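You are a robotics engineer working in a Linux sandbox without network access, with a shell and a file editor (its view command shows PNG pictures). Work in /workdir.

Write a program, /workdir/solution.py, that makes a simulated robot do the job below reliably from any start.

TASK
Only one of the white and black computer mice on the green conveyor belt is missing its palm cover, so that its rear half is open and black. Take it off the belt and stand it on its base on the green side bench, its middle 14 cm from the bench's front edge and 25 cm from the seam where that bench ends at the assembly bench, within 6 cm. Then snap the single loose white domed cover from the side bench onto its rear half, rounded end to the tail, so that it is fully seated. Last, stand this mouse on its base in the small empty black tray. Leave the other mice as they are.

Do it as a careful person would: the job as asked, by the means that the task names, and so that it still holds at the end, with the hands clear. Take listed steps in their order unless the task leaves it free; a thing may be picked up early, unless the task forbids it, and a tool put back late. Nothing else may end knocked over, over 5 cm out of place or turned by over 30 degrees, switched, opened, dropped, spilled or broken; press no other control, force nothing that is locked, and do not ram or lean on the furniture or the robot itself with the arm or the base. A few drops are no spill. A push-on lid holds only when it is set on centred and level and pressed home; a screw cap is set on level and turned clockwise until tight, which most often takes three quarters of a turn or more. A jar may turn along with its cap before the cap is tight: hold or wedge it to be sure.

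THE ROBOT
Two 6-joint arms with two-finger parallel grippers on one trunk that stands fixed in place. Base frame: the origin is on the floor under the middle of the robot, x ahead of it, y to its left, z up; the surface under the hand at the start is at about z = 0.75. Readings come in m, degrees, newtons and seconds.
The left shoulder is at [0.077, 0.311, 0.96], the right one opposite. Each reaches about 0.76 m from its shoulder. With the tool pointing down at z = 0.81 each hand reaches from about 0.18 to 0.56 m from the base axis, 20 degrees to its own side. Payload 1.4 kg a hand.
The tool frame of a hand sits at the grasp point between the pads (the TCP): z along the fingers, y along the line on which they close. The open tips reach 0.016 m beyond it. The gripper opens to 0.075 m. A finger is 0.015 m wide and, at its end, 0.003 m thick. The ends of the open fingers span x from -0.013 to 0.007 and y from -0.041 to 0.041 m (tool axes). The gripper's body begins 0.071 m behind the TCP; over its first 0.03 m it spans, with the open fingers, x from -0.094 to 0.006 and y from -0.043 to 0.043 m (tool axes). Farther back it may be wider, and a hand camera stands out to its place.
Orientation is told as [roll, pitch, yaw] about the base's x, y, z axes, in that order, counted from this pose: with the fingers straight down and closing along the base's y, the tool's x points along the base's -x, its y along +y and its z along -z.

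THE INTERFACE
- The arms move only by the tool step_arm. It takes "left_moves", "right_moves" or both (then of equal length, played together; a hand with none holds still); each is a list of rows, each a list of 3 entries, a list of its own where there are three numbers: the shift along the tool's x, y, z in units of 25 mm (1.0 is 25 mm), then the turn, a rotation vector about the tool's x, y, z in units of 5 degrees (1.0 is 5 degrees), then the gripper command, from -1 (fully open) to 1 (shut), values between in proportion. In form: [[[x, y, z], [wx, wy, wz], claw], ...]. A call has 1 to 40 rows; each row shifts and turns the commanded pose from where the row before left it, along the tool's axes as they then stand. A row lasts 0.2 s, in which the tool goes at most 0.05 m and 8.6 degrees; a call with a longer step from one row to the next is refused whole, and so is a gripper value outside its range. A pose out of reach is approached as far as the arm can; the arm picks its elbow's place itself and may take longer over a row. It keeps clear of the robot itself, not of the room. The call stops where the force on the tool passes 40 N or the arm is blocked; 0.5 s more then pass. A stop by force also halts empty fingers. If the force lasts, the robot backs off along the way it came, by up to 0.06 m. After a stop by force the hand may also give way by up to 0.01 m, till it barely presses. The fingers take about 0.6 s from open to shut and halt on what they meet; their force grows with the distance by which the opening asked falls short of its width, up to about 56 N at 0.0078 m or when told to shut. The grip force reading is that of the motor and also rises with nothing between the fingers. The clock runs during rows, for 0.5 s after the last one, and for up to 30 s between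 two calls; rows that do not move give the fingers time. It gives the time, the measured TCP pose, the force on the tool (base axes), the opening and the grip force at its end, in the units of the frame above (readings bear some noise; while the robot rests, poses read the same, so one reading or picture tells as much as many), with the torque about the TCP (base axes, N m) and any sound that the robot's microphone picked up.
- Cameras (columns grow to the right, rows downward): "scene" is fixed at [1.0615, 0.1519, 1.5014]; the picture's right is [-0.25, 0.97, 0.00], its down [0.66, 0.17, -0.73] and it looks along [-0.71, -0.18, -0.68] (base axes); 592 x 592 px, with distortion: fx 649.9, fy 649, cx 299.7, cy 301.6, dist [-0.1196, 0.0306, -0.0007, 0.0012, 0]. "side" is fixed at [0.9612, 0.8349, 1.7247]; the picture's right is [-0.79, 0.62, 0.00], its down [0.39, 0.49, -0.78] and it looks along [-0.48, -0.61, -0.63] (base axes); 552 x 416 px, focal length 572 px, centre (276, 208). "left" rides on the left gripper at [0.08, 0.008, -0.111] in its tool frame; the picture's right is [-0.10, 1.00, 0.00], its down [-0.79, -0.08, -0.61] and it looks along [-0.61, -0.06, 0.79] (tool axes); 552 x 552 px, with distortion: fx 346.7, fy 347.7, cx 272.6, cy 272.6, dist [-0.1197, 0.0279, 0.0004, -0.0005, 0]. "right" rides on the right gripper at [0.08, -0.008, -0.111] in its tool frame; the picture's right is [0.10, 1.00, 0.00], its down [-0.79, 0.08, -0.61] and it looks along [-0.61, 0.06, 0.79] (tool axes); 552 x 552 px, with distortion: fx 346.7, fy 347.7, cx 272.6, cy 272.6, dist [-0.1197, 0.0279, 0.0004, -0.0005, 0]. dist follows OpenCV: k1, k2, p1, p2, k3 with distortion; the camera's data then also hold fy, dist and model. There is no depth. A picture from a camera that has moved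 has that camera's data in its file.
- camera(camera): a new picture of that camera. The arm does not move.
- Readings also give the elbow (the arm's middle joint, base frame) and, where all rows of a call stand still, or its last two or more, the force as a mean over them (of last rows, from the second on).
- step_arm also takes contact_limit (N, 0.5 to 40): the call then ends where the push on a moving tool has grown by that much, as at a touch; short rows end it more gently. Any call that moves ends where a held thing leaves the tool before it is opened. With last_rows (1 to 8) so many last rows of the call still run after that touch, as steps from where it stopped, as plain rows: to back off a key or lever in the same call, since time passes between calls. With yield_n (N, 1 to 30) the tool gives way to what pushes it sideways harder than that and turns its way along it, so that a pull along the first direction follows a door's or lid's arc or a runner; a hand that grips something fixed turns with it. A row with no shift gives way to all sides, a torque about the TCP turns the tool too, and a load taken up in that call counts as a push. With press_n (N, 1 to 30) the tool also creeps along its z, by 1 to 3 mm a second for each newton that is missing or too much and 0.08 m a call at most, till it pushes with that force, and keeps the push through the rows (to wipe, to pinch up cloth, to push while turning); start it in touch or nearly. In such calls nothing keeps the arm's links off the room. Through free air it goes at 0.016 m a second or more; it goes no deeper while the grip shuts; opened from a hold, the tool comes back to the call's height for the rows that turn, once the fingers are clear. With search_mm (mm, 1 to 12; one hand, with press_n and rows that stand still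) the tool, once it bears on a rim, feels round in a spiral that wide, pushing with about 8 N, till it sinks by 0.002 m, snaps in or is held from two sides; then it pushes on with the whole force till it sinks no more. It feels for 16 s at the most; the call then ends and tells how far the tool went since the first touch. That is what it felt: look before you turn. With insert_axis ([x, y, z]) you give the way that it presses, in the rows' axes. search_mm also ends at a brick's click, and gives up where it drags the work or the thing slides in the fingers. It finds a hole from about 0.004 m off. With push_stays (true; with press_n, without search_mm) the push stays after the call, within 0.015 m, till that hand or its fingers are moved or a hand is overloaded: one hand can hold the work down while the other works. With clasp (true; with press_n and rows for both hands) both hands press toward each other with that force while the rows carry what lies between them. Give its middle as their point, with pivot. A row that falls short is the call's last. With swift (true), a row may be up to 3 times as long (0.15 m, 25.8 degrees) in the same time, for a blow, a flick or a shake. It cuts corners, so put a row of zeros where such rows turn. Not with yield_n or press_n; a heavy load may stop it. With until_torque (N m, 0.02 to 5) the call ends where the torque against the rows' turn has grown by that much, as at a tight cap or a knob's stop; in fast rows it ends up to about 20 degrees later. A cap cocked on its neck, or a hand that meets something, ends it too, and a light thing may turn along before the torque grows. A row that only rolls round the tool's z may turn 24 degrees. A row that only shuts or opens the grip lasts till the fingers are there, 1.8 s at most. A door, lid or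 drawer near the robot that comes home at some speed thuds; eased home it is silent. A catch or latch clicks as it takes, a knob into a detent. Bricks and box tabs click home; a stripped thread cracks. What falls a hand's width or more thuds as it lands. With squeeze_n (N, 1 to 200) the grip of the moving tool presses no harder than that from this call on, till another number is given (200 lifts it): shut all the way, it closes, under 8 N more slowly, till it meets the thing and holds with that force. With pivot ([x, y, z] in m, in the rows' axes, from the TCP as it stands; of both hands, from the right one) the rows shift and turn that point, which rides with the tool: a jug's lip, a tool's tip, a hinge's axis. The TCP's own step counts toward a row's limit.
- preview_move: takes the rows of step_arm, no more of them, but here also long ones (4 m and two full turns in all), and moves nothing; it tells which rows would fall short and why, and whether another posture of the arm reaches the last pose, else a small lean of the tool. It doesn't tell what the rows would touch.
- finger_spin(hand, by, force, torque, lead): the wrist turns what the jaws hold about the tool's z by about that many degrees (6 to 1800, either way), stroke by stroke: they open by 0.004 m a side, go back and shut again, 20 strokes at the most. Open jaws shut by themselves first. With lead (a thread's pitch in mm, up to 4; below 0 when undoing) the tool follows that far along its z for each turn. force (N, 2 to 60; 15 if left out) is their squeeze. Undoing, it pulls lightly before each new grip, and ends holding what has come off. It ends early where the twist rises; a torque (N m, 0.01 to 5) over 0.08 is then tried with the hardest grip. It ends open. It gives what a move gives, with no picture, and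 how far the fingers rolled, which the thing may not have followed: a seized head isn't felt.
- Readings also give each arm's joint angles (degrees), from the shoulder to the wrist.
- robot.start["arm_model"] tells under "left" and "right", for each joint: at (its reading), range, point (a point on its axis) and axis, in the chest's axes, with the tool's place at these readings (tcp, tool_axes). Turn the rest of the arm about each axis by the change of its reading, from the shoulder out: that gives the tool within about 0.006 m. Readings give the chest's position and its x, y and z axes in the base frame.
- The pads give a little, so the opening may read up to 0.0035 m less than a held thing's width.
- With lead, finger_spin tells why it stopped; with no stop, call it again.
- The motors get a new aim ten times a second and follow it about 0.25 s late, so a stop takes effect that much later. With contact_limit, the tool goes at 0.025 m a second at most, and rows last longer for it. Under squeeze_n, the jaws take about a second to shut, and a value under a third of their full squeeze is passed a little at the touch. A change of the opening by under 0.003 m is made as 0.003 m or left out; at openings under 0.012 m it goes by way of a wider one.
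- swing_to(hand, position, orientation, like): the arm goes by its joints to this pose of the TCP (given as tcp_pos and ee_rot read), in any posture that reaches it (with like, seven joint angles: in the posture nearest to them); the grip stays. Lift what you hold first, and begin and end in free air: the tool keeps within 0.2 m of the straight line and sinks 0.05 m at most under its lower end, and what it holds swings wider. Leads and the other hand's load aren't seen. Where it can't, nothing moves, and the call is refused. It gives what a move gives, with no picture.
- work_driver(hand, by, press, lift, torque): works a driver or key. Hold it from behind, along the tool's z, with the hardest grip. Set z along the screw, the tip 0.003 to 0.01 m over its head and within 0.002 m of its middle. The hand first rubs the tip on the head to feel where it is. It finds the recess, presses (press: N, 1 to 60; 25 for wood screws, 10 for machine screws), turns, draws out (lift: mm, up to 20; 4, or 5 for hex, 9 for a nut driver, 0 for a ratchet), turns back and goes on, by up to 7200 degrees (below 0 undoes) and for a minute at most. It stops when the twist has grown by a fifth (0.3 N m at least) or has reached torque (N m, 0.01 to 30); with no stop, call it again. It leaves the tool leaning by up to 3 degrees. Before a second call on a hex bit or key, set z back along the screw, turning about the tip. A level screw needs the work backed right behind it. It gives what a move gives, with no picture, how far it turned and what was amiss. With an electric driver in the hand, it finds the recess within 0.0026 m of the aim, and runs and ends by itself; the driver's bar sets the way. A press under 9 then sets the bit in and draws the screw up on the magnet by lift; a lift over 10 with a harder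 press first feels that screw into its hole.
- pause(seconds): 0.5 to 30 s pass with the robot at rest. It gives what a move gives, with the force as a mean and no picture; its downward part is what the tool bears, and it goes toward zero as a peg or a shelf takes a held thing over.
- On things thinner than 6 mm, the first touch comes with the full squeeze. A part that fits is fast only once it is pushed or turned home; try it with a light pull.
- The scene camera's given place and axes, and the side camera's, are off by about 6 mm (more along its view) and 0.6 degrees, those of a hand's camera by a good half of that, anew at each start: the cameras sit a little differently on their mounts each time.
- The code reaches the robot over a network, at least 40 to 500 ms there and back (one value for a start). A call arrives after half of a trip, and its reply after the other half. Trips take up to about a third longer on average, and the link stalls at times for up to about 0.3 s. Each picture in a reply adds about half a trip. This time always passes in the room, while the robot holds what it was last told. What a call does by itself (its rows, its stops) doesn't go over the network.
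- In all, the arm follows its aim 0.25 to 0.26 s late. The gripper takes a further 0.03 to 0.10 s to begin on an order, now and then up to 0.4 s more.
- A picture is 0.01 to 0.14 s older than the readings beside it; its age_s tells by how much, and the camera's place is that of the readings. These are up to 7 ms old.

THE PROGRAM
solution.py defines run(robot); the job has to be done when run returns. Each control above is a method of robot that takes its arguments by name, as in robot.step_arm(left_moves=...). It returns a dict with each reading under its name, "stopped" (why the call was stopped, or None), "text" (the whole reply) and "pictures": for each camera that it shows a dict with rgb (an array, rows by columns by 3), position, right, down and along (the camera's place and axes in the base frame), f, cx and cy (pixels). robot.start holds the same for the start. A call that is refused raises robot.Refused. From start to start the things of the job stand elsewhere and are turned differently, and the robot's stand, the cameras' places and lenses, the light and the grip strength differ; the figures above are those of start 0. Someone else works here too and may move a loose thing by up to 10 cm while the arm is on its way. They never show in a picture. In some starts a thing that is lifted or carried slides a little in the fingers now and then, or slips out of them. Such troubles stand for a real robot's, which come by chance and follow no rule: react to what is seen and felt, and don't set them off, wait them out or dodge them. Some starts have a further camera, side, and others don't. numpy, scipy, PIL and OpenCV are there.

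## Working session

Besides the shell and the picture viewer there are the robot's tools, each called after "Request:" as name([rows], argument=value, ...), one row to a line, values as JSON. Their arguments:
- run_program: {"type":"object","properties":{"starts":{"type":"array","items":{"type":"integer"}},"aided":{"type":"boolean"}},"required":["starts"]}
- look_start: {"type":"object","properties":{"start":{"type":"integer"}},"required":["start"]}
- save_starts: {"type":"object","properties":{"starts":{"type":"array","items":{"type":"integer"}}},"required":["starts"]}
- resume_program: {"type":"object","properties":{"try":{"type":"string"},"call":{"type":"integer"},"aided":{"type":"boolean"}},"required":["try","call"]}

Start 0 reads:
t: 0.0
left_tcp_pos: [0.3386, 0.5088, 0.9512]
left_ee_rot: [0.7, -0.2, 0.1]
left_wrist_force: [-0.1, 0.0, -1.2]
left_torque: [0.02, -0.01, -0.02]
left_finger_gap: 0.0749
left_grip_force: 0.0
left_joint angles: [-32.7, 24.6, 0.0, 81.1, 73.8, 90.5, -32.7]
left_elbow: [0.1691, 0.3698, 1.1999]
right_tcp_pos: [0.3085, -0.1229, 0.9499]
right_ee_rot: [0.6, 0.0, 0.2]
right_wrist_force: [-0.2, 0.1, 0.3]
right_torque: [-0.02, -0.02, 0.0]
right_finger_gap: 0.0749
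right_grip_force: 0.0
right_joint angles: [31.0, 15.4, 0.0, 94.0, 70.4, 89.5, 30.7]
right_elbow: [0.1368, -0.254, 1.215]
chest position: [-0.0001, -0.0, 0.96]
chest axes: [[1.0, -0.0002, 0.0], [0.0002, 1.0, 0.0], [0.0, 0.0, 1.0]]
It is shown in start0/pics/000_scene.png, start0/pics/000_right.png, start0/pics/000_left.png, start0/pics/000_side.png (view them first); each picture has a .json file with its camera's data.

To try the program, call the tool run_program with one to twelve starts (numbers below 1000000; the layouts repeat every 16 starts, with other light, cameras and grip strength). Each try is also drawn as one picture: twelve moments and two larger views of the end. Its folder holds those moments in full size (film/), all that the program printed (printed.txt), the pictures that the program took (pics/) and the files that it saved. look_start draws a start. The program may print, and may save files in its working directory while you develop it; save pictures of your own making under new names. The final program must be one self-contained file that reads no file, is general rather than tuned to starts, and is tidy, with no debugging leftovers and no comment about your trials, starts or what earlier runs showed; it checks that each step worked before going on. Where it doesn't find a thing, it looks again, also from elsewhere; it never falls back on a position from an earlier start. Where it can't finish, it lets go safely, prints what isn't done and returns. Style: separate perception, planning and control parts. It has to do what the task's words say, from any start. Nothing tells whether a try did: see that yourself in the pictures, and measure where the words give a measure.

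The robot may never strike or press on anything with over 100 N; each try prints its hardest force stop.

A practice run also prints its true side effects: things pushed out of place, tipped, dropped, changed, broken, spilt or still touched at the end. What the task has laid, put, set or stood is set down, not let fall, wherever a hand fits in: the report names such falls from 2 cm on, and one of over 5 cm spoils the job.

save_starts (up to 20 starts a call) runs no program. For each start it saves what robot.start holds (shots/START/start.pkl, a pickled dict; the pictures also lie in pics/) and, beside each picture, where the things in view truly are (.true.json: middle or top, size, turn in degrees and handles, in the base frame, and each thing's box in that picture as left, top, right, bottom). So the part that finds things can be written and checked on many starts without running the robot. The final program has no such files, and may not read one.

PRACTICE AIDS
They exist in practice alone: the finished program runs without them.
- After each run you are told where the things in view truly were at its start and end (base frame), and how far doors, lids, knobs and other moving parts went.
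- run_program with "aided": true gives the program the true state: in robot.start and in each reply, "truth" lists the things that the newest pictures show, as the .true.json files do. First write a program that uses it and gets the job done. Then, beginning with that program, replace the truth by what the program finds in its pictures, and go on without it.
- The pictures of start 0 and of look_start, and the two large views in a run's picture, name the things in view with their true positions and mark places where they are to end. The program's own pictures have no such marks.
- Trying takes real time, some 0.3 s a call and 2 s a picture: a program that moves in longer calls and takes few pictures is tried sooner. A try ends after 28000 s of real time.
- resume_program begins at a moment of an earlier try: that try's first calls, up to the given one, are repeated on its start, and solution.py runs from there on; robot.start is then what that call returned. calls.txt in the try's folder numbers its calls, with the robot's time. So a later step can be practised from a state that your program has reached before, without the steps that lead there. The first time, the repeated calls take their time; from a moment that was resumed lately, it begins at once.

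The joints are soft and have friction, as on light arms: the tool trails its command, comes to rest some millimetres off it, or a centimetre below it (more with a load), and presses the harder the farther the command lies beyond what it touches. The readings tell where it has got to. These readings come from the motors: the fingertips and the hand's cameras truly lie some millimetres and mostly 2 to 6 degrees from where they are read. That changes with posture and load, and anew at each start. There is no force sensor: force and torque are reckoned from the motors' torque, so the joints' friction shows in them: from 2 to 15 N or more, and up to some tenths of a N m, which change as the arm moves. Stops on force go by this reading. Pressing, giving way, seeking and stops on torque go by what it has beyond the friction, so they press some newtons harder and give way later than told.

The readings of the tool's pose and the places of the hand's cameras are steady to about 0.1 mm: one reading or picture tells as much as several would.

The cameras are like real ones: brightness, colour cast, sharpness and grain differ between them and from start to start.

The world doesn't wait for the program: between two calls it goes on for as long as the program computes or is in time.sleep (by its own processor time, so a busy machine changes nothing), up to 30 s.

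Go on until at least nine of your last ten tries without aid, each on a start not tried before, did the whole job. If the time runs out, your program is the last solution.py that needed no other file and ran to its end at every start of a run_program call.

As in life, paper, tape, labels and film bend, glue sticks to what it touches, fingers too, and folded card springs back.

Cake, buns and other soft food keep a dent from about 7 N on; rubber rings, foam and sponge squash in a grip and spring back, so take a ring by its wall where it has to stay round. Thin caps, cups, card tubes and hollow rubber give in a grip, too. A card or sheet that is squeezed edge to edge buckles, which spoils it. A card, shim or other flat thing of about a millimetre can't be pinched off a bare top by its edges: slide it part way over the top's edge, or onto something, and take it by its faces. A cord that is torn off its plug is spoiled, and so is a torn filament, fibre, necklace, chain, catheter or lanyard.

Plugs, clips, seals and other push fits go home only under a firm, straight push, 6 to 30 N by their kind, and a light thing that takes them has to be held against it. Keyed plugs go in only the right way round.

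```bash
cd /workdir; ls -laR . | head -50; cat start0/pics/*.json; nproc; free -g; python3 -c "import cv2, scipy, numpy; print(cv2.__version__, scipy.__version__, numpy.__version__)"; pip list 2>/dev/null
```

```text
.:
total 16
drwxr-xr-x  4 agent agent 4096 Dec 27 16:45 .
drwxr-xr-x 22 root  root  4096 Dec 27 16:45 ..
drwxr-xr-x  2 agent agent 4096 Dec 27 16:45 pics
drwxr-xr-x  3 agent agent 4096 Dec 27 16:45 start0

./pics:
total 8
drwxr-xr-x 2 agent agent 4096 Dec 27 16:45 .
drwxr-xr-x 4 agent agent 4096 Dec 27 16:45 ..

./start0:
total 12
drwxr-xr-x 3 agent agent 4096 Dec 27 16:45 .
drwxr-xr-x 4 agent agent 4096 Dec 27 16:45 ..
drwxr-xr-x 2 agent agent 4096 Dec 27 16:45 pics

./start0/pics:
total 1724
drwxr-xr-x 2 agent agent   4096 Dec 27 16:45 .
drwxr-xr-x 3 agent agent   4096 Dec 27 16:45 ..
-rw-r--r-- 1 agent agent    276 Jan  1  1970 000_left.json
-rw-r--r-- 1 agent agent 406298 Jan  1  1970 000_left.png
-rw-r--r-- 1 agent agent    277 Jan  1  1970 000_right.json
-rw-r--r-- 1 agent agent 386014 Jan  1  1970 000_right.png
-rw-r--r-- 1 agent agent    277 Jan  1  1970 000_scene.json
-rw-r--r-- 1 agent agent 554938 Jan  1  1970 000_scene.png
-rw-r--r-- 1 agent agent    198 Jan  1  1970 000_side.json
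-rw-r--r-- 1 agent agent 382266 Jan  1  1970 000_side.png
{"position": [0.2582, 0.5149, 1.062], "right": [0.0971, 0.9952, 0.0138], "down": [0.7847, -0.0851, 0.614], "along": [0.6122, -0.0488, -0.7892], "f": 346.7, "cx": 272.6, "cy": 272.6, "fy": 347.7, "dist": [-0.1197, 0.0279, 0.0004, -0.0005, 0], "model": "radial", "age_s": 0.054}{"position": [0.2285, -0.1327, 1.0611], "right": [-0.1006, 0.9949, 0.011], "down": [0.7872, 0.0728, 0.6124], "along": [0.6085, 0.0704, -0.7905], "f": 346.7, "cx": 272.6, "cy": 272.6, "fy": 347.7, "dist": [-0.1197, 0.0279, 0.0004, -0.0005, 0], "model": "radial", "age_s": 0.055}{"position": [1.0615, 0.1519, 1.5014], "right": [-0.2524, 0.9676, 0.0], "down": [0.6589, 0.1719, -0.7323], "along": [-0.7086, -0.1849, -0.6809], "f": 649.9, "cx": 299.7, "cy": 301.6, "fy": 649.0, "dist": [-0.1196, 0.0306, -0.0007, 0.0012, 0], "model": "radial", "age_s": 0.036}{"position": [0.9612, 0.8349, 1.7247], "right": [-0.7866, 0.6175, 0.0], "down": [0.3871, 0.4931, -0.7791], "along": [-0.4811, -0.6128, -0.6269], "f": 571.5, "cx": 276.0, "cy": 208.0, "age_s": 0.065}2
               total        used        free      shared  buff/cache   available
Mem:               3           0           3           0           0           3
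Swap:              0           0           0
4.12.0 1.16.1 2.3.5
```

View /workdir/start0/pics/000_scene.png

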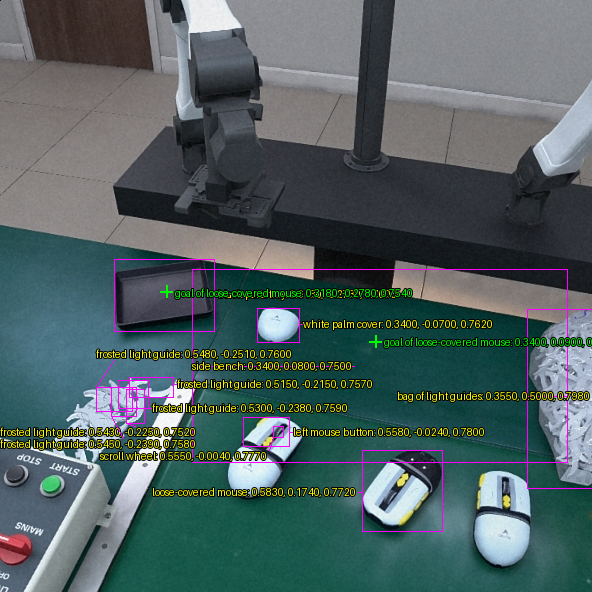

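View /workdir/start0/pics/000_right.png

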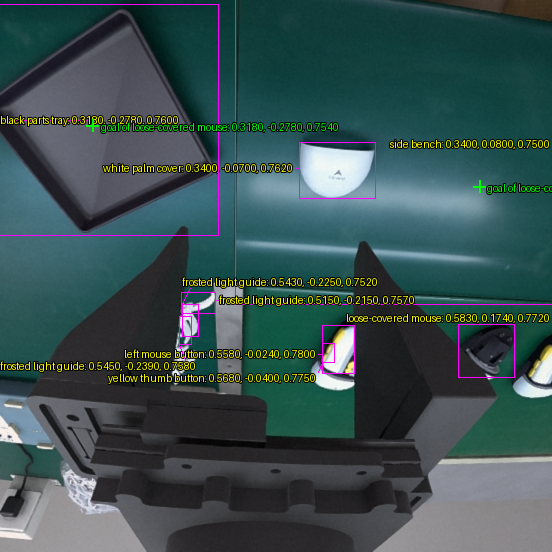

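View /workdir/start0/pics/000_left.png

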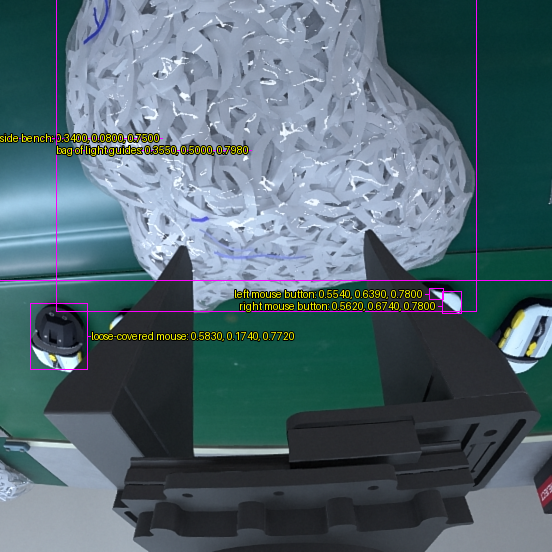

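View /workdir/start0/pics/000_side.png

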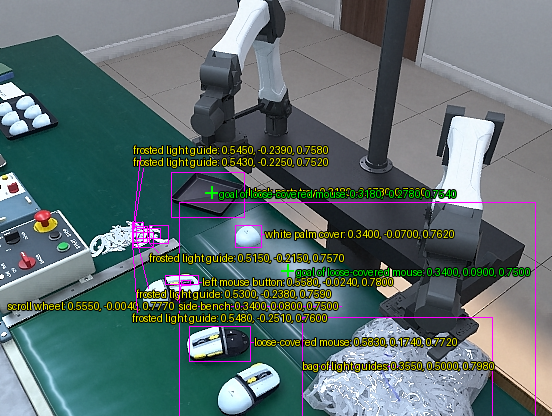

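Request:
save_starts(starts=[0,1,2,3,4,5,6,7,8,9,10,11,12,13,14,15])

```text
shots/0: start.pkl, pics/000_scene.true.json, pics/000_right.true.json, pics/000_left.true.json, pics/000_side.true.json
shots/1: start.pkl, pics/000_scene.true.json, pics/000_right.true.json, pics/000_left.true.json, pics/000_side.true.json
shots/2: start.pkl, pics/000_scene.true.json, pics/000_right.true.json, pics/000_left.true.json, pics/000_side.true.json
shots/3: start.pkl, pics/000_scene.true.json, pics/000_right.true.json, pics/000_left.true.json, pics/000_side.true.json
shots/4: start.pkl, pics/000_scene.true.json, pics/000_right.true.json, pics/000_left.true.json, pics/000_side.true.json
shots/5: start.pkl, pics/000_scene.true.json, pics/000_right.true.json, pics/000_left.true.json, pics/000_side.true.json
shots/6: start.pkl, pics/000_scene.true.json, pics/000_right.true.json, pics/000_left.true.json, pics/000_side.true.json
shots/7: start.pkl, pics/000_scene.true.json, pics/000_right.true.json, pics/000_left.true.json, pics/000_side.true.json
shots/8: start.pkl, pics/000_scene.true.json, pics/000_right.true.json, pics/000_left.true.json, pics/000_side.true.json
shots/9: start.pkl, pics/000_scene.true.json, pics/000_right.true.json, pics/000_left.true.json, pics/000_side.true.json
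shots/10: start.pkl, pics/000_scene.true.json, pics/000_right.true.json, pics/000_left.true.json, pics/000_side.true.json
shots/11: start.pkl, pics/000_scene.true.json, pics/000_right.true.json, pics/000_left.true.json, pics/000_side.true.json
shots/12: start.pkl, pics/000_scene.true.json, pics/000_right.true.json, pics/000_left.true.json, pics/000_side.true.json
shots/13: start.pkl, pics/000_scene.true.json, pics/000_right.true.json, pics/000_left.true.json, pics/000_side.true.json
shots/14: start.pkl, pics/000_scene.true.json, pics/000_right.true.json, pics/000_left.true.json, pics/000_side.true.json
shots/15: start.pkl, pics/000_scene.true.json, pics/000_right.true.json, pics/000_left.true.json, pics/000_side.true.json
```

```bash
cd /workdir; ls -R shots/0; cat shots/0/pics/000_scene.true.json; echo; python3 -c "
import pickle
d=pickle.load(open('shots/0/start.pkl','rb'))
for k,v in d.items():
    if k=='pictures':
        for c,p in v.items(): print(c,{a:(b if a!='rgb' else b.shape) for a,b in p.items()})
    else: print(k,':',v)
"
```

```text
shots/0:
pics
start.pkl

shots/0/pics:
000_left.json
000_left.png
000_left.true.json
000_right.json
000_right.png
000_right.true.json
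000_scene.json
000_scene.png
000_scene.true.json
000_side.json
000_side.png
000_side.true.json
{"time_s": 0.0, "things": [{"name": "loose-covered mouse", "centre": [0.583, 0.174, 0.772], "size": [0.066, 0.126, 0.039], "yaw": 64.0, "tilt": 0, "foot_top_z": [0.753, 0.792], "box": [362, 450, 442, 531]}, {"name": "side bench", "top": [0.34, 0.08, 0.75], "size": [0.42, 0.25], "yaw": -90.0, "box": [192, 269, 567, 462]}, {"name": "black tray", "top": [0.318, -0.278, 0.754], "size": [0.126, 0.146], "yaw": 28.0}, {"name": "bag of light guides", "centre": [0.355, 0.5, 0.798], "size": [0.342, 0.349, 0.095], "yaw": -90.0, "tilt": 0, "foot_top_z": [0.75, 0.846], "box": [527, 309, 610, 488]}, {"name": "white palm cover", "centre": [0.34, -0.07, 0.762], "size": [0.066, 0.049, 0.031], "yaw": -90.0, "tilt": 9, "foot_top_z": [0.743, 0.781], "box": [257, 308, 299, 342]}, {"name": "black parts tray", "centre": [0.318, -0.278, 0.76], "size": [0.14, 0.16, 0.02], "yaw": 28.0, "tilt": 0, "foot_top_z": [0.75, 0.77], "box": [114, 259, 214, 331]}, {"name": "frosted light guide", "centre": [0.515, -0.215, 0.757], "size": [0.065, 0.004, 0.023], "yaw": -81.0, "tilt": 99, "foot_top_z": [0.748, 0.766], "box": [129, 377, 173, 397]}, {"name": "left mouse button", "centre": [0.554, 0.639, 0.78], "handles": [[0.539, 0.645, 0.78]], "moves": "turns", "axis": [-0.24, -0.97, 0.0], "pivot": [0.586, 0.65, 0.787], "now": -0.0, "shut_open": [0.0, 1.0]}, {"name": "frosted light guide", "centre": [0.53, -0.238, 0.759], "size": [0.065, 0.004, 0.023], "yaw": 0.0, "tilt": 90, "foot_top_z": [0.75, 0.768], "box": [118, 380, 148, 408]}, {"name": "left mouse button", "centre": [0.558, -0.024, 0.78], "handles": [[0.543, -0.018, 0.78]], "moves": "turns", "axis": [-0.26, -0.97, 0.0], "pivot": [0.591, -0.014, 0.787], "now": -0.0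, "shut_open": [0.0, 1.0], "box": [243, 417, 289, 446]}, {"name": "frosted light guide", "centre": [0.543, -0.225, 0.752], "size": [0.065, 0.004, 0.023], "yaw": -157.0, "tilt": 90, "foot_top_z": [0.75, 0.754], "box": [126, 389, 144, 423]}, {"name": "frosted light guide", "centre": [0.545, -0.239, 0.758], "size": [0.065, 0.004, 0.023], "yaw": -134.0, "tilt": 119, "foot_top_z": [0.748, 0.769], "box": [111, 387, 136, 416]}, {"name": "yellow thumb button", "centre": [0.568, -0.04, 0.775], "moves": "slides", "axis": [0.26, 0.97, 0.0], "now": -0.0, "shut_open": [0.0, 0.001]}, {"name": "scroll wheel", "centre": [0.555, -0.004, 0.777], "moves": "turns", "axis": [-0.26, -0.97, 0.0], "pivot": [0.555, -0.004, 0.777], "now": -0.0, "shut_open": [0.0, 360.0], "box": [273, 426, 283, 437]}, {"name": "right mouse button", "centre": [0.562, 0.674, 0.78], "handles": [[0.546, 0.676, 0.78]], "moves": "turns", "axis": [-0.24, -0.97, 0.0], "pivot": [0.586, 0.65, 0.787], "now": -0.0, "shut_open": [0.0, 1.0]}, {"name": "frosted light guide", "centre": [0.548, -0.251, 0.76], "size": [0.065, 0.004, 0.023], "yaw": -110.0, "tilt": 121, "foot_top_z": [0.746, 0.775], "box": [96, 387, 132, 411]}]}
stopped : None
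text : t: 0.0
left_tcp_pos: [0.3386, 0.5088, 0.9512]
left_ee_rot: [0.7, -0.2, 0.1]
left_wrist_force: [-0.1, 0.0, -1.2]
left_torque: [0.02, -0.01, -0.02]
left_finger_gap: 0.0749
left_grip_force: 0.0
left_joint angles: [-32.7, 24.6, 0.0, 81.1, 73.8, 90.5, -32.7]
left_elbow: [0.1691, 0.3698, 1.1999]
right_tcp_pos: [0.3085, -0.1229, 0.9499]
right_ee_rot: [0.6, 0.0, 0.2]
right_wrist_force: [-0.2, 0.1, 0.3]
right_torque: [-0.02, -0.02, 0.0]
right_finger_gap: 0.0749
right_grip_force: 0.0
right_joint angles: [31.0, 15.4, 0.0, 94.0, 70.4, 89.5, 30.7]
right_elbow: [0.1368, -0.254, 1.215]
chest position: [-0.0001, -0.0, 0.96]
chest axes: [[1.0, -0.0002, 0.0], [0.0002, 1.0, 0.0], [0.0, 0.0, 1.0]]
t : 0.0
left_tcp_pos : [0.3386, 0.5088, 0.9512]
left_ee_rot : [0.7, -0.2, 0.1]
left_wrist_force : [-0.1, 0.0, -1.2]
left_torque : [0.02, -0.01, -0.02]
left_finger_gap : 0.0749
left_grip_force : 0.0
left_joint angles : [-32.7, 24.6, 0.0, 81.1, 73.8, 90.5, -32.7]
left_elbow : [0.1691, 0.3698, 1.1999]
right_tcp_pos : [0.3085, -0.1229, 0.9499]
right_ee_rot : [0.6, 0.0, 0.2]
right_wrist_force : [-0.2, 0.1, 0.3]
right_torque : [-0.02, -0.02, 0.0]
right_finger_gap : 0.0749
right_grip_force : 0.0
right_joint angles : [31.0, 15.4, 0.0, 94.0, 70.4, 89.5, 30.7]
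right_elbow : [0.1368, -0.254, 1.215]
chest position : [-0.0001, -0.0, 0.96]
chest axes : [[1.0, -0.0002, 0.0], [0.0002, 1.0, 0.0], [0.0, 0.0, 1.0]]
scene {'position': array([1.0615, 0.1519, 1.5014]), 'right': array([-0.2524,  0.9676,  0.    ]), 'down': array([ 0.6589,  0.1719, -0.7323]), 'along': array([-0.7086, -0.1849, -0.6809]), 'f': 649.9, 'cx': 299.7, 'cy': 301.6, 'fy': 649.0, 'dist': array([-0.1196,  0.0306, -0.0007,  0.0012,  0.    ]), 'model': 'radial', 'age_s': 0.036, 'rgb': (592, 592, 3)}
right {'position': array([ 0.2285, -0.1327,  1.0611]), 'right': array([-0.1006,  0.9949,  0.011 ]), 'down': array([0.7872, 0.0728, 0.6124]), 'along': array([ 0.6085,  0.0704, -0.7905]), 'f': 346.7, 'cx': 272.6, 'cy': 272.6, 'fy': 347.7, 'dist': array([-0.1197,  0.0279,  0.0004, -0.0005,  0.    ]), 'model': 'radial', 'age_s': 0.055, 'rgb': (552, 552, 3)}
left {'position': array([0.2582, 0.5149, 1.062 ]), 'right': array([0.0971, 0.9952, 0.0138]), 'down': array([ 0.7847, -0.0851,  0.614 ]), 'along': array([ 0.6122, -0.0488, -0.7892]), 'f': 346.7, 'cx': 272.6, 'cy': 272.6, 'fy': 347.7, 'dist': array([-0.1197,  0.0279,  0.0004, -0.0005,  0.    ]), 'model': 'radial', 'age_s': 0.054, 'rgb': (552, 552, 3)}
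side {'position': array([0.9612, 0.8349, 1.7247]), 'right': array([-0.7866,  0.6175,  0.    ]), 'down': array([ 0.3871,  0.4931, -0.7791]), 'along': array([-0.4811, -0.6128, -0.6269]), 'f': 571.5, 'cx': 276.0, 'cy': 208.0, 'age_s': 0.065, 'rgb': (416, 552, 3)}
arm_model : {'left': {'at': [-32.74, 24.59, 0.0, 81.06, 73.8, 90.5, -32.66], 'range': [[-148.0, 173.0], [-88.0, 118.0], [0.0, 0.0], [2.0, 175.0], [-88.0, 88.0], [2.0, 178.0], [-118.0, 118.0]], 'point': [[0.06, 0.3, -0.0409], [0.0768, 0.3108, 0.0], [0.0768, 0.3108, 0.0], [0.1692, 0.3702, 0.2401], [0.3813, 0.5065, 0.2317], [0.4151, 0.5283, 0.1581], [0.382, 0.5074, 0.1224]], 'axis': [[0.0, 0.0, -1.0], [-0.5408, 0.8411, 0.0], [0.0, 0.0, 0.0], [-0.5408, 0.8411, 0.0], [-0.5408, 0.8411, 0.0], [0.8411, 0.5408, 0.0096], [-0.0034, -0.0125, 0.9999]], 'slides': [False, False, False, False, False, False, False], 'tcp': [0.3384, 0.509, -0.0087], 'tool_axes': [[-1.0, -0.0014, -0.0034], [-0.0015, 0.9999, 0.0125], [0.0034, 0.0125, -0.9999]]}, 'right': {'at': [30.95, 15.39, 0.0, 93.96, 70.41, 89.5, 30.72], 'range': [[-148.0, 173.0], [-88.0, 118.0], [0.0, 0.0], [2.0, 175.0], [-88.0, 88.0], [2.0, 178.0], [-118.0, 118.0]], 'point': [[0.06, -0.3, -0.0409], [0.0771, -0.2897, 0.0], [0.0771, -0.2897, 0.0], [0.1372, -0.2537, 0.2545], [0.3525, -0.1245, 0.23], [0.3867, -0.1041, 0.1562], [0.3527, -0.1241, 0.1207]], 'axis': [[0.0, 0.0, 1.0], [-0.5144, 0.8576, 0.0], [0.0, 0.0, 0.0], [-0.5144, 0.8576, 0.0], [-0.5144, 0.8576, 0.0], [-0.8576, -0.5144, -0.0042], [-0.0009, 0.0097, -1.0]], 'slides': [False, False, False, False, False, False, False], 'tcp': [0.3086, -0.123, -0.0103], 'tool_axes': [[-1.0, -0.0042, 0.0008], [-0.0042, 0.9999, 0.0097], [-0.0009, 0.0097, -1.0]]}}
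```

```bash
cd /workdir; python3 -c "
import json,glob
for s in range(16):
    seen={}
    for f in sorted(glob.glob(f'shots/{s}/pics/*.true.json')):
        d=json.load(open(f))
        if s==0: print(f, type(d))
        L=d if isinstance(d,list) else d.get('things',d)
        for t in L:
            seen[(t['name'],str(t.get('middle',t.get('top'))))]=t
    print('---',s)
    for k,t in seen.items():
        if 'frosted' in k[0]: continue
        print({a:b for a,b in t.items() if a!='box'})
" | head -150
```

```text
shots/0/pics/000_left.true.json <class 'dict'>
shots/0/pics/000_right.true.json <class 'dict'>
shots/0/pics/000_scene.true.json <class 'dict'>
shots/0/pics/000_side.true.json <class 'dict'>
--- 0
{'name': 'loose-covered mouse', 'centre': [0.583, 0.174, 0.772], 'size': [0.066, 0.126, 0.039], 'yaw': 64.0, 'tilt': 0, 'foot_top_z': [0.753, 0.792]}
{'name': 'side bench', 'top': [0.34, 0.08, 0.75], 'size': [0.42, 0.25], 'yaw': -90.0}
{'name': 'black tray', 'top': [0.318, -0.278, 0.754], 'size': [0.126, 0.146], 'yaw': 28.0}
{'name': 'bag of light guides', 'centre': [0.355, 0.5, 0.798], 'size': [0.342, 0.349, 0.095], 'yaw': -90.0, 'tilt': 0, 'foot_top_z': [0.75, 0.846]}
{'name': 'white palm cover', 'centre': [0.34, -0.07, 0.762], 'size': [0.066, 0.049, 0.031], 'yaw': -90.0, 'tilt': 9, 'foot_top_z': [0.743, 0.781]}
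{'name': 'black parts tray', 'centre': [0.318, -0.278, 0.76], 'size': [0.14, 0.16, 0.02], 'yaw': 28.0, 'tilt': 0, 'foot_top_z': [0.75, 0.77]}
{'name': 'left mouse button', 'centre': [0.558, -0.024, 0.78], 'handles': [[0.543, -0.018, 0.78]], 'moves': 'turns', 'axis': [-0.26, -0.97, 0.0], 'pivot': [0.591, -0.014, 0.787], 'now': -0.0, 'shut_open': [0.0, 1.0]}
{'name': 'yellow thumb button', 'centre': [0.568, -0.04, 0.775], 'moves': 'slides', 'axis': [0.26, 0.97, 0.0], 'now': -0.0, 'shut_open': [0.0, 0.001]}
{'name': 'scroll wheel', 'centre': [0.555, -0.004, 0.777], 'moves': 'turns', 'axis': [-0.26, -0.97, 0.0], 'pivot': [0.555, -0.004, 0.777], 'now': -0.0, 'shut_open': [0.0, 360.0]}
{'name': 'right mouse button', 'centre': [0.562, 0.674, 0.78], 'handles': [[0.546, 0.676, 0.78]], 'moves': 'turns', 'axis': [-0.24, -0.97, 0.0], 'pivot': [0.586, 0.65, 0.787], 'now': -0.0, 'shut_open': [0.0, 1.0]}
--- 1
{'name': 'loose-covered mouse', 'centre': [0.527, 0.21, 0.772], 'size': [0.066, 0.126, 0.039], 'yaw': -153.0, 'tilt': 0, 'foot_top_z': [0.753, 0.792]}
{'name': 'side bench', 'top': [0.29, 0.13, 0.75], 'size': [0.42, 0.25], 'yaw': -90.0}
{'name': 'black tray', 'top': [0.233, -0.307, 0.754], 'size': [0.126, 0.146], 'yaw': 3.0}
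{'name': 'bag of light guides', 'centre': [0.305, 0.55, 0.798], 'size': [0.342, 0.349, 0.095], 'yaw': -90.0, 'tilt': 0, 'foot_top_z': [0.75, 0.846]}
{'name': 'white palm cover', 'centre': [0.29, -0.02, 0.762], 'size': [0.066, 0.049, 0.031], 'yaw': -90.0, 'tilt': 9, 'foot_top_z': [0.743, 0.781]}
--- 2
{'name': 'loose-covered mouse', 'centre': [0.607, 0.21, 0.772], 'size': [0.066, 0.126, 0.039], 'yaw': 120.0, 'tilt': 0, 'foot_top_z': [0.753, 0.792]}
{'name': 'side bench', 'top': [0.34, 0.13, 0.75], 'size': [0.42, 0.25], 'yaw': -90.0}
{'name': 'black tray', 'top': [0.272, -0.299, 0.754], 'size': [0.126, 0.146], 'yaw': 167.0}
{'name': 'white palm cover', 'centre': [0.34, -0.02, 0.762], 'size': [0.066, 0.049, 0.031], 'yaw': -90.0, 'tilt': 9, 'foot_top_z': [0.743, 0.781]}
{'name': 'bag of light guides', 'centre': [0.355, 0.55, 0.798], 'size': [0.342, 0.349, 0.095], 'yaw': -90.0, 'tilt': 0, 'foot_top_z': [0.75, 0.846]}
{'name': 'black parts tray', 'centre': [0.272, -0.299, 0.76], 'size': [0.14, 0.16, 0.02], 'yaw': 167.0, 'tilt': 0, 'foot_top_z': [0.75, 0.77]}
{'name': 'left mouse button', 'centre': [0.558, 0.026, 0.78], 'handles': [[0.543, 0.032, 0.78]], 'moves': 'turns', 'axis': [-0.26, -0.97, 0.0], 'pivot': [0.591, 0.036, 0.787], 'now': -0.0, 'shut_open': [0.0, 1.0]}
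{'name': 'yellow thumb button', 'centre': [0.568, 0.01, 0.775], 'moves': 'slides', 'axis': [0.26, 0.97, 0.0], 'now': -0.0, 'shut_open': [0.0, 0.001]}
{'name': 'scroll wheel', 'centre': [0.555, 0.046, 0.777], 'moves': 'turns', 'axis': [-0.26, -0.97, 0.0], 'pivot': [0.555, 0.046, 0.777], 'now': -0.0, 'shut_open': [0.0, 360.0]}
--- 3
{'name': 'loose-covered mouse', 'centre': [0.597, 0.141, 0.772], 'size': [0.066, 0.126, 0.039], 'yaw': -150.0, 'tilt': 0, 'foot_top_z': [0.753, 0.792]}
{'name': 'side bench', 'top': [0.34, 0.08, 0.75], 'size': [0.42, 0.25], 'yaw': -90.0}
{'name': 'black tray', 'top': [0.317, -0.334, 0.754], 'size': [0.126, 0.146], 'yaw': -41.0}
{'name': 'bag of light guides', 'centre': [0.355, 0.5, 0.798], 'size': [0.342, 0.349, 0.095], 'yaw': -90.0, 'tilt': 0, 'foot_top_z': [0.75, 0.846]}
{'name': 'black parts tray', 'centre': [0.317, -0.334, 0.76], 'size': [0.14, 0.16, 0.02], 'yaw': -41.0, 'tilt': 0, 'foot_top_z': [0.75, 0.77]}
{'name': 'white palm cover', 'centre': [0.34, -0.07, 0.762], 'size': [0.066, 0.049, 0.031], 'yaw': -90.0, 'tilt': 9, 'foot_top_z': [0.743, 0.781]}
{'name': 'left mouse button', 'centre': [0.554, 0.639, 0.78], 'handles': [[0.539, 0.645, 0.78]], 'moves': 'turns', 'axis': [-0.24, -0.97, 0.0], 'pivot': [0.586, 0.65, 0.787], 'now': -0.0, 'shut_open': [0.0, 1.0]}
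{'name': 'yellow thumb button', 'centre': [0.564, 0.623, 0.775], 'moves': 'slides', 'axis': [0.24, 0.97, 0.0], 'now': -0.0, 'shut_open': [0.0, 0.001]}
--- 4
{'name': 'loose-covered mouse', 'centre': [0.577, 0.2, 0.772], 'size': [0.066, 0.126, 0.039], 'yaw': -74.0, 'tilt': 0, 'foot_top_z': [0.753, 0.792]}
{'name': 'side bench', 'top': [0.34, 0.13, 0.75], 'size': [0.42, 0.25], 'yaw': -90.0}
{'name': 'black tray', 'top': [0.292, -0.299, 0.754], 'size': [0.126, 0.146], 'yaw': 143.0}
{'name': 'bag of light guides', 'centre': [0.355, 0.55, 0.798], 'size': [0.342, 0.349, 0.095], 'yaw': -90.0, 'tilt': 0, 'foot_top_z': [0.75, 0.846]}
{'name': 'white palm cover', 'centre': [0.34, -0.02, 0.762], 'size': [0.066, 0.049, 0.031], 'yaw': -90.0, 'tilt': 9, 'foot_top_z': [0.743, 0.781]}
{'name': 'black parts tray', 'centre': [0.292, -0.299, 0.76], 'size': [0.14, 0.16, 0.02], 'yaw': 143.0, 'tilt': 0, 'foot_top_z': [0.75, 0.77]}
{'name': 'left mouse button', 'centre': [0.554, 0.689, 0.78], 'handles': [[0.539, 0.695, 0.78]], 'moves': 'turns', 'axis': [-0.24, -0.97, 0.0], 'pivot': [0.586, 0.7, 0.787], 'now': -0.0, 'shut_open': [0.0, 1.0]}
{'name': 'right mouse button', 'centre': [0.562, 0.724, 0.78], 'handles': [[0.546, 0.726, 0.78]], 'moves': 'turns', 'axis': [-0.24, -0.97, 0.0], 'pivot': [0.586, 0.7, 0.787], 'now': -0.0, 'shut_open': [0.0, 1.0]}
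{'name': 'scroll wheel', 'centre': [0.566, 0.35, 0.777], 'moves': 'turns', 'axis': [0.0, -1.0, 0.0], 'pivot': [0.566, 0.35, 0.777], 'now': -0.0, 'shut_open': [0.0, 360.0]}
--- 5
{'name': 'loose-covered mouse', 'centre': [0.636, 0.129, 0.772], 'size': [0.066, 0.126, 0.039], 'yaw': -155.0, 'tilt': 0, 'foot_top_z': [0.753, 0.792]}
{'name': 'side bench', 'top': [0.34, 0.08, 0.75], 'size': [0.42, 0.25], 'yaw': -90.0}
{'name': 'black tray', 'top': [0.35, -0.358, 0.754], 'size': [0.126, 0.146], 'yaw': -168.0}
{'name': 'black parts tray', 'centre': [0.35, -0.358, 0.76], 'size': [0.14, 0.16, 0.02], 'yaw': -168.0, 'tilt': 0, 'foot_top_z': [0.75, 0.77]}
{'name': 'white palm cover', 'centre': [0.34, -0.07, 0.762], 'size': [0.066, 0.049, 0.031], 'yaw': -90.0, 'tilt': 9, 'foot_top_z': [0.743, 0.781]}
--- 6
{'name': 'loose-covered mouse', 'centre': [0.694, 0.196, 0.772], 'size': [0.066, 0.126, 0.039], 'yaw': 77.0, 'tilt': 0, 'foot_top_z': [0.753, 0.792]}
{'name': 'side bench', 'top': [0.39, 0.13, 0.75], 'size': [0.42, 0.25], 'yaw': -90.0}
{'name': 'black tray', 'top': [0.414, -0.223, 0.754], 'size': [0.126, 0.146], 'yaw': 88.0}
{'name': 'bag of light guides', 'centre': [0.405, 0.55, 0.798], 'size': [0.342, 0.349, 0.095], 'yaw': -90.0, 'tilt': 0, 'foot_top_z': [0.75, 0.846]}
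{'name': 'white palm cover', 'centre': [0.39, -0.02, 0.762], 'size': [0.066, 0.049, 0.031], 'yaw': -90.0, 'tilt': 9, 'foot_top_z': [0.743, 0.781]}
{'name': 'black parts tray', 'centre': [0.414, -0.223, 0.76], 'size': [0.14, 0.16, 0.02], 'yaw': 88.0, 'tilt': 0, 'foot_top_z': [0.75, 0.77]}
{'name': 'left mouse button', 'centre': [0.608, 0.026, 0.78], 'handles': [[0.593, 0.032, 0.78]], 'moves': 'turns', 'axis': [-0.26, -0.97, 0.0], 'pivot': [0.641, 0.036, 0.787], 'now': -0.0, 'shut_open': [0.0, 1.0]}
{'name': 'scroll wheel', 'centre': [0.605, 0.046, 0.777], 'moves': 'turns', 'axis': [-0.26, -0.97, 0.0], 'pivot': [0.605, 0.046, 0.777], 'now': -0.0, 'shut_open': [0.0, 360.0]}
--- 7
{'name': 'loose-covered mouse', 'centre': [0.625, 0.195, 0.772], 'size': [0.066, 0.126, 0.039], 'yaw': 99.0, 'tilt': 0, 'foot_top_z': [0.753, 0.792]}
{'name': 'side bench', 'top': [0.34, 0.08, 0.75], 'size': [0.42, 0.25], 'yaw': -90.0}
{'name': 'black tray', 'top': [0.289, -0.324, 0.754], 'size': [0.126, 0.146], 'yaw': 54.0}
{'name': 'white palm cover', 'centre': [0.34, -0.07, 0.762], 'size': [0.066, 0.049, 0.031], 'yaw': -90.0, 'tilt': 9, 'foot_top_z': [0.743, 0.781]}
{'name': 'bag of light guides', 'centre': [0.355, 0.5, 0.798], 'size': [0.342, 0.349, 0.095], 'yaw': -90.0, 'tilt': 0, 'foot_top_z': [0.75, 0.846]}
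{'name': 'black parts tray', 'centre': [0.289, -0.324, 0.76], 'size': [0.14, 0.16, 0.02], 'yaw': 54.0, 'tilt': 0, 'foot_top_z': [0.75, 0.77]}
{'name': 'left mouse button', 'centre': [0.558, -0.024, 0.78], 'handles': [[0.543, -0.018, 0.78]], 'moves': 'turns', 'axis': [-0.26, -0.97, 0.0], 'pivot': [0.591, -0.014, 0.787], 'now': -0.0, 'shut_open': [0.0, 1.0]}
{'name': 'yellow thumb button', 'centre': [0.568, -0.04, 0.775], 'moves': 'slides', 'axis': [0.26, 0.97, 0.0], 'now': -0.0, 'shut_open': [0.0, 0.001]}
{'name': 'scroll wheel', 'centre': [0.555, -0.004, 0.777], 'moves': 'turns', 'axis': [-0.26, -0.97, 0.0], 'pivot': [0.555, -0.004, 0.777], 'now': -0.0, 'shut_open': [0.0, 360.0]}
{'name': 'yellow speed button', 'centre': [0.579, -0.011, 0.787], 'moves': 'slides', 'axis': [0.0, 0.0, -1.0], 'now': -0.0, 'shut_open': [0.0, 0.001]}
--- 8
{'name': 'loose-covered mouse', 'centre': [0.695, 0.179, 0.772], 'size': [0.066, 0.126, 0.039], 'yaw': -116.0, 'tilt': 0, 'foot_top_z': [0.753, 0.792]}
{'name': 'side bench', 'top': [0.34, 0.08, 0.75], 'size': [0.42, 0.25], 'yaw': -90.0}
{'name': 'black tray', 'top': [0.366, -0.364, 0.754], 'size': [0.126, 0.146], 'yaw': -168.0}
{'name': 'white palm cover', 'centre': [0.34, -0.07, 0.762], 'size': [0.066, 0.049, 0.031], 'yaw': -90.0, 'tilt': 9, 'foot_top_z': [0.743, 0.781]}
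{'name': 'bag of light guides', 'centre': [0.355, 0.5, 0.798], 'size': [0.342, 0.349, 0.095], 'yaw': -90.0, 'tilt': 0, 'foot_top_z': [0.75, 0.846]}
{'name': 'black parts tray', 'centre': [0.366, -0.364, 0.76], 'size': [0.14, 0.16, 0.02], 'yaw': -168.0, 'tilt': 0, 'foot_top_z': [0.75, 0.77]}
{'name': 'left mouse button', 'centre': [0.558, -0.024, 0.78], 'handles': [[0.543, -0.018, 0.78]], 'moves': 'turns', 'axis': [-0.26, -0.97, 0.0], 'pivot': [0.591, -0.014, 0.787], 'now': -0.0, 'shut_open': [0.0, 1.0]}
--- 9
{'name': 'loose-covered mouse', 'centre': [0.63, 0.243, 0.772], 'size': [0.066, 0.126, 0.039], 'yaw': -82.0, 'tilt': 0, 'foot_top_z': [0.753, 0.792]}
{'name': 'side bench', 'top': [0.34, 0.13, 0.75], 'size': [0.42, 0.25], 'yaw': -90.0}
{'name': 'black tray', 'top': [0.361, -0.317, 0.754], 'size': [0.126, 0.146], 'yaw': 162.0}
{'name': 'bag of light guides', 'centre': [0.355, 0.551, 0.798], 'size': [0.342, 0.349, 0.095], 'yaw': -90.0, 'tilt': 0, 'foot_top_z': [0.75, 0.846]}
{'name': 'white palm cover', 'centre': [0.34, -0.02, 0.762], 'size': [0.066, 0.049, 0.031], 'yaw': -90.0, 'tilt': 9, 'foot_top_z': [0.743, 0.781]}
{'name': 'black parts tray', 'centre': [0.361, -0.317, 0.76], 'size': [0.14, 0.16, 0.02], 'yaw': 162.0, 'tilt': 0, 'foot_top_z': [0.75, 0.77]}
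{'name': 'left mouse button', 'centre': [0.558, 0.026, 0.78], 'handles': [[0.543, 0.032, 0.78]], 'moves': 'turns', 'axis': [-0.26, -0.97, 0.0], 'pivot': [0.591, 0.036, 0.787], 'now': -0.0, 'shut_open': [0.0, 1.0]}
{'name': 'yellow thumb button', 'centre': [0.568, 0.01, 0.775], 'moves': 'slides', 'axis': [0.26, 0.97, 0.0], 'now': -0.0, 'shut_open': [0.0, 0.001]}
{'name': 'scroll wheel', 'centre': [0.555, 0.046, 0.777], 'moves': 'turns', 'axis': [-0.26, -0.97, 0.0], 'pivot': [0.555, 0.046, 0.777], 'now': -0.0, 'shut_open': [0.0, 360.0]}
--- 10
{'name': 'loose-covered mouse', 'centre': [0.697, 0.188, 0.772], 'size': [0.066, 0.126, 0.039], 'yaw': -93.0, 'tilt': 0, 'foot_top_z': [0.753, 0.792]}
{'name': 'side bench', 'top': [0.39, 0.18, 0.75], 'size': [0.42, 0.25], 'yaw': -90.0}
{'name': 'black tray', 'top': [0.421, -0.154, 0.754], 'size': [0.126, 0.146], 'yaw': 13.0}
{'name': 'white palm cover', 'centre': [0.39, 0.03, 0.762], 'size': [0.066, 0.049, 0.031], 'yaw': -90.0, 'tilt': 9, 'foot_top_z': [0.743, 0.781]}
{'name': 'black parts tray', 'centre': [0.421, -0.154, 0.76], 'size': [0.14, 0.16, 0.02], 'yaw': 13.0, 'tilt': 0, 'foot_top_z': [0.75, 0.77]}
{'name': 'bag of light guides', 'centre': [0.405, 0.6, 0.798], 'size': [0.342, 0.349, 0.095], 'yaw': -90.0, 'tilt': 0, 'foot_top_z': [0.75, 0.846]}
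{'name': 'left mouse button', 'centre': [0.608, 0.076, 0.78], 'handles': [[0.593, 0.082, 0.78]], 'moves': 'turns', 'axis': [-0.26, -0.97, 0.0], 'pivot': [0.641, 0.086, 0.787], 'now': -0.0, 'shut_open': [0.0, 1.0]}
--- 11
{'name': 'loose-covered mouse', 'centre': [0.582, 0.157, 0.772], 'size': [0.066, 0.126, 0.039], 'yaw': -99.0, 'tilt': 0, 'foot_top_z': [0.753, 0.792]}
{'name': 'side bench', 'top': [0.34, 0.13, 0.75], 'size': [0.42, 0.25], 'yaw': -90.0}
{'name': 'black tray', 'top': [0.316, -0.187, 0.754], 'size': [0.126, 0.146], 'yaw': 36.0}
{'name': 'bag of light guides', 'centre': [0.355, 0.551, 0.798], 'size': [0.342, 0.349, 0.095], 'yaw': -90.0, 'tilt': 0, 'foot_top_z': [0.75, 0.846]}
{'name': 'white palm cover', 'centre': [0.34, -0.02, 0.762], 'size': [0.066, 0.049, 0.031], 'yaw': -90.0, 'tilt': 9, 'foot_top_z': [0.743, 0.781]}
{'name': 'black parts tray', 'centre': [0.316, -0.187, 0.76], 'size': [0.14, 0.16, 0.02], 'yaw': 36.0, 'tilt': 0, 'foot_top_z': [0.75, 0.77]}
{'name': 'right mouse button', 'centre': [0.574, 0.368, 0.78], 'handles': [[0.558, 0.366, 0.78]], 'moves': 'turns', 'axis': [0.0, -1.0, 0.0], 'pivot': [0.603, 0.35, 0.787], 'now': -0.0, 'shut_open': [0.0, 1.0]}
{'name': 'scroll wheel', 'centre': [0.566, 0.35, 0.777], 'moves': 'turns', 'axis': [0.0, -1.0, 0.0], 'pivot': [0.566, 0.35, 0.777], 'now': -0.0, 'shut_open': [0.0, 360.0]}
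{'name': 'yellow speed button', 'centre': [0.591, 0.35, 0.787], 'moves': 'slides', 'axis': [0.0, 0.0, -1.0], 'now': -0.0, 'shut_open': [0.0, 0.001]}
{'name': 'left mouse button', 'centre': [0.558, 0.026, 0.78], 'handles': [[0.543, 0.032, 0.78]], 'moves': 'turns', 'axis': [-0.26, -0.97, 0.0], 'pivot': [0.591, 0.036, 0.787], 'now': -0.0, 'shut_open': [0.0, 1.0]}
{'name': 'limp polythene of a slit bag', 'centre': [0.362, 0.86, 0.754], 'corners': [[0.428, 0.814, 0.753], [0.417, 0.916, 0.756], [0.298, 0.916, 0.751], [0.311, 0.793, 0.759]], 'top_z': 0.767, 'own_corners': [[0.298, 0.916, 0.751], [0.311, 0.793, 0.759], [0.428, 0.814, 0.753], [0.414, 0.917, 0.75]], 'lies_open': 0.93}
{'name': 'finished mouse', 'centre': [0.6, 0.35, 0.772], 'size': [0.066, 0.126, 0.039], 'yaw': -90.0, 'tilt': 0, 'foot_top_z': [0.753, 0.792]}
--- 12
{'name': 'loose-covered mouse', 'centre': [0.614, 0.251, 0.772], 'size': [0.066, 0.126, 0.039], 'yaw': -90.0, 'tilt': 0, 'foot_top_z': [0.753, 0.792]}
{'name': 'side bench', 'top': [0.29, 0.18, 0.75], 'size': [0.42, 0.25], 'yaw': -90.0}
{'name': 'black tray', 'top': [0.321, -0.15, 0.754], 'size': [0.126, 0.146], 'yaw': 156.0}
{'name': 'black parts tray', 'centre': [0.321, -0.15, 0.76], 'size': [0.14, 0.16, 0.02], 'yaw': 156.0, 'tilt': 0, 'foot_top_z': [0.75, 0.77]}
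{'name': 'white palm cover', 'centre': [0.29, 0.03, 0.762], 'size': [0.066, 0.049, 0.031], 'yaw': -90.0, 'tilt': 9, 'foot_top_z': [0.743, 0.781]}
{'name': 'left mouse button', 'centre': [0.524, 0.382, 0.78], 'handles': [[0.508, 0.384, 0.78]], 'moves': 'turns', 'axis': [0.0, -1.0, 0.0], 'pivot': [0.553, 0.4, 0.787], 'now': -0.0, 'shut_open': [0.0, 1.0]}
--- 13
{'name': 'loose-covered mouse', 'centre': [0.686, 0.186, 0.772], 'size': [0.066, 0.126, 0.039], 'yaw': -125.0, 'tilt': 0, 'foot_top_z': [0.753, 0.792]}
{'name': 'side bench', 'top': [0.34, 0.08, 0.75], 'size': [0.42, 0.25], 'yaw': -90.0}
{'name': 'black tray', 'top': [0.356, -0.279, 0.754], 'size': [0.126, 0.146], 'yaw': 98.0}
{'name': 'black parts tray', 'centre': [0.356, -0.279, 0.76], 'size': [0.14, 0.16, 0.02], 'yaw': 98.0, 'tilt': 0, 'foot_top_z': [0.75, 0.77]}
{'name': 'white palm cover', 'centre': [0.34, -0.07, 0.762], 'size': [0.066, 0.049, 0.031], 'yaw': -90.0, 'tilt': 9, 'foot_top_z': [0.743, 0.781]}
{'name': 'bag of light guides', 'centre': [0.355, 0.5, 0.798], 'size': [0.342, 0.349, 0.095], 'yaw': -90.0, 'tilt': 0, 'foot_top_z': [0.75, 0.846]}
--- 14
{'name': 'loose-covered mouse', 'centre': [0.714, 0.155, 0.772], 'size': [0.066, 0.126, 0.039], 'yaw': -119.0, 'tilt': 0, 'foot_top_z': [0.753, 0.792]}
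{'name': 'side bench', 'top': [0.34, 0.08, 0.75], 'size': [0.42, 0.25], 'yaw': -90.0}
{'name': 'black tray', 'top': [0.38, -0.287, 0.754], 'size': [0.126, 0.146], 'yaw': -72.0}
{'name': 'bag of light guides', 'centre': [0.355, 0.5, 0.798], 'size': [0.342, 0.349, 0.095], 'yaw': -90.0, 'tilt': 0, 'foot_top_z': [0.75, 0.846]}
{'name': 'white palm cover', 'centre': [0.34, -0.07, 0.762], 'size': [0.066, 0.049, 0.031], 'yaw': -90.0, 'tilt': 9, 'foot_top_z': [0.743, 0.781]}
{'name': 'left mouse button', 'centre': [0.554, 0.639, 0.78], 'handles': [[0.539, 0.645, 0.78]], 'moves': 'turns', 'axis': [-0.24, -0.97, 0.0], 'pivot': [0.586, 0.65, 0.787], 'now': -0.0, 'shut_open': [0.0, 1.0]}
{'name': 'black parts tray', 'centre': [0.38, -0.287, 0.76], 'size': [0.14, 0.16, 0.02], 'yaw': -72.0, 'tilt': 0, 'foot_top_z': [0.75, 0.77]}
{'name': 'yellow thumb button', 'centre': [0.564, 0.623, 0.775], 'moves': 'slides', 'axis': [0.24, 0.97, 0.0], 'now': -0.0, 'shut_open': [0.0, 0.001]}
{'name': 'scroll wheel', 'centre': [0.566, 0.3, 0.777], 'moves': 'turns', 'axis': [0.0, -1.0, 0.0], 'pivot': [0.566, 0.3, 0.777], 'now': -0.0, 'shut_open': [0.0, 360.0]}
{'name': 'yellow speed button', 'centre': [0.574, 0.653, 0.787], 'moves': 'slides', 'axis': [0.0, 0.0, -1.0], 'now': -0.0, 'shut_open': [0.0, 0.001]}
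{'name': 'right mouse button', 'centre': [0.574, 0.318, 0.78], 'handles': [[0.558, 0.316, 0.78]], 'moves': 'turns', 'axis': [0.0, -1.0, 0.0], 'pivot': [0.603, 0.3, 0.787], 'now': -0.0, 'shut_open': [0.0, 1.0]}
{'name': 'finished mouse', 'centre': [0.584, 0.65, 0.772], 'size': [0.066, 0.126, 0.039], 'yaw': -104.0, 'tilt': 0, 'foot_top_z': [0.753, 0.792]}
--- 15
{'name': 'loose-covered mouse', 'centre': [0.645, 0.188, 0.772], 'size': [0.066, 0.126, 0.039], 'yaw': -130.0, 'tilt': 0, 'foot_top_z': [0.753, 0.792]}
{'name': 'side bench', 'top': [0.34, 0.13, 0.75], 'size': [0.42, 0.25], 'yaw': -90.0}
{'name': 'black tray', 'top': [0.352, -0.268, 0.754], 'size': [0.126, 0.146], 'yaw': 120.0}
{'name': 'bag of light guides', 'centre': [0.355, 0.55, 0.798], 'size': [0.342, 0.349, 0.095], 'yaw': -90.0, 'tilt': 0, 'foot_top_z': [0.75, 0.846]}
{'name': 'white palm cover', 'centre': [0.34, -0.02, 0.762], 'size': [0.066, 0.049, 0.031], 'yaw': -90.0, 'tilt': 9, 'foot_top_z': [0.743, 0.781]}
{'name': 'black parts tray', 'centre': [0.352, -0.268, 0.76], 'size': [0.14, 0.16, 0.02], 'yaw': 120.0, 'tilt': 0, 'foot_top_z': [0.75, 0.77]}
{'name': 'right mouse button', 'centre': [0.574, 0.368, 0.78], 'handles': [[0.558, 0.366, 0.78]], 'moves': 'turns', 'axis': [0.0, -1.0, 0.0], 'pivot': [0.603, 0.35, 0.787], 'now': -0.0, 'shut_open': [0.0, 1.0]}
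```

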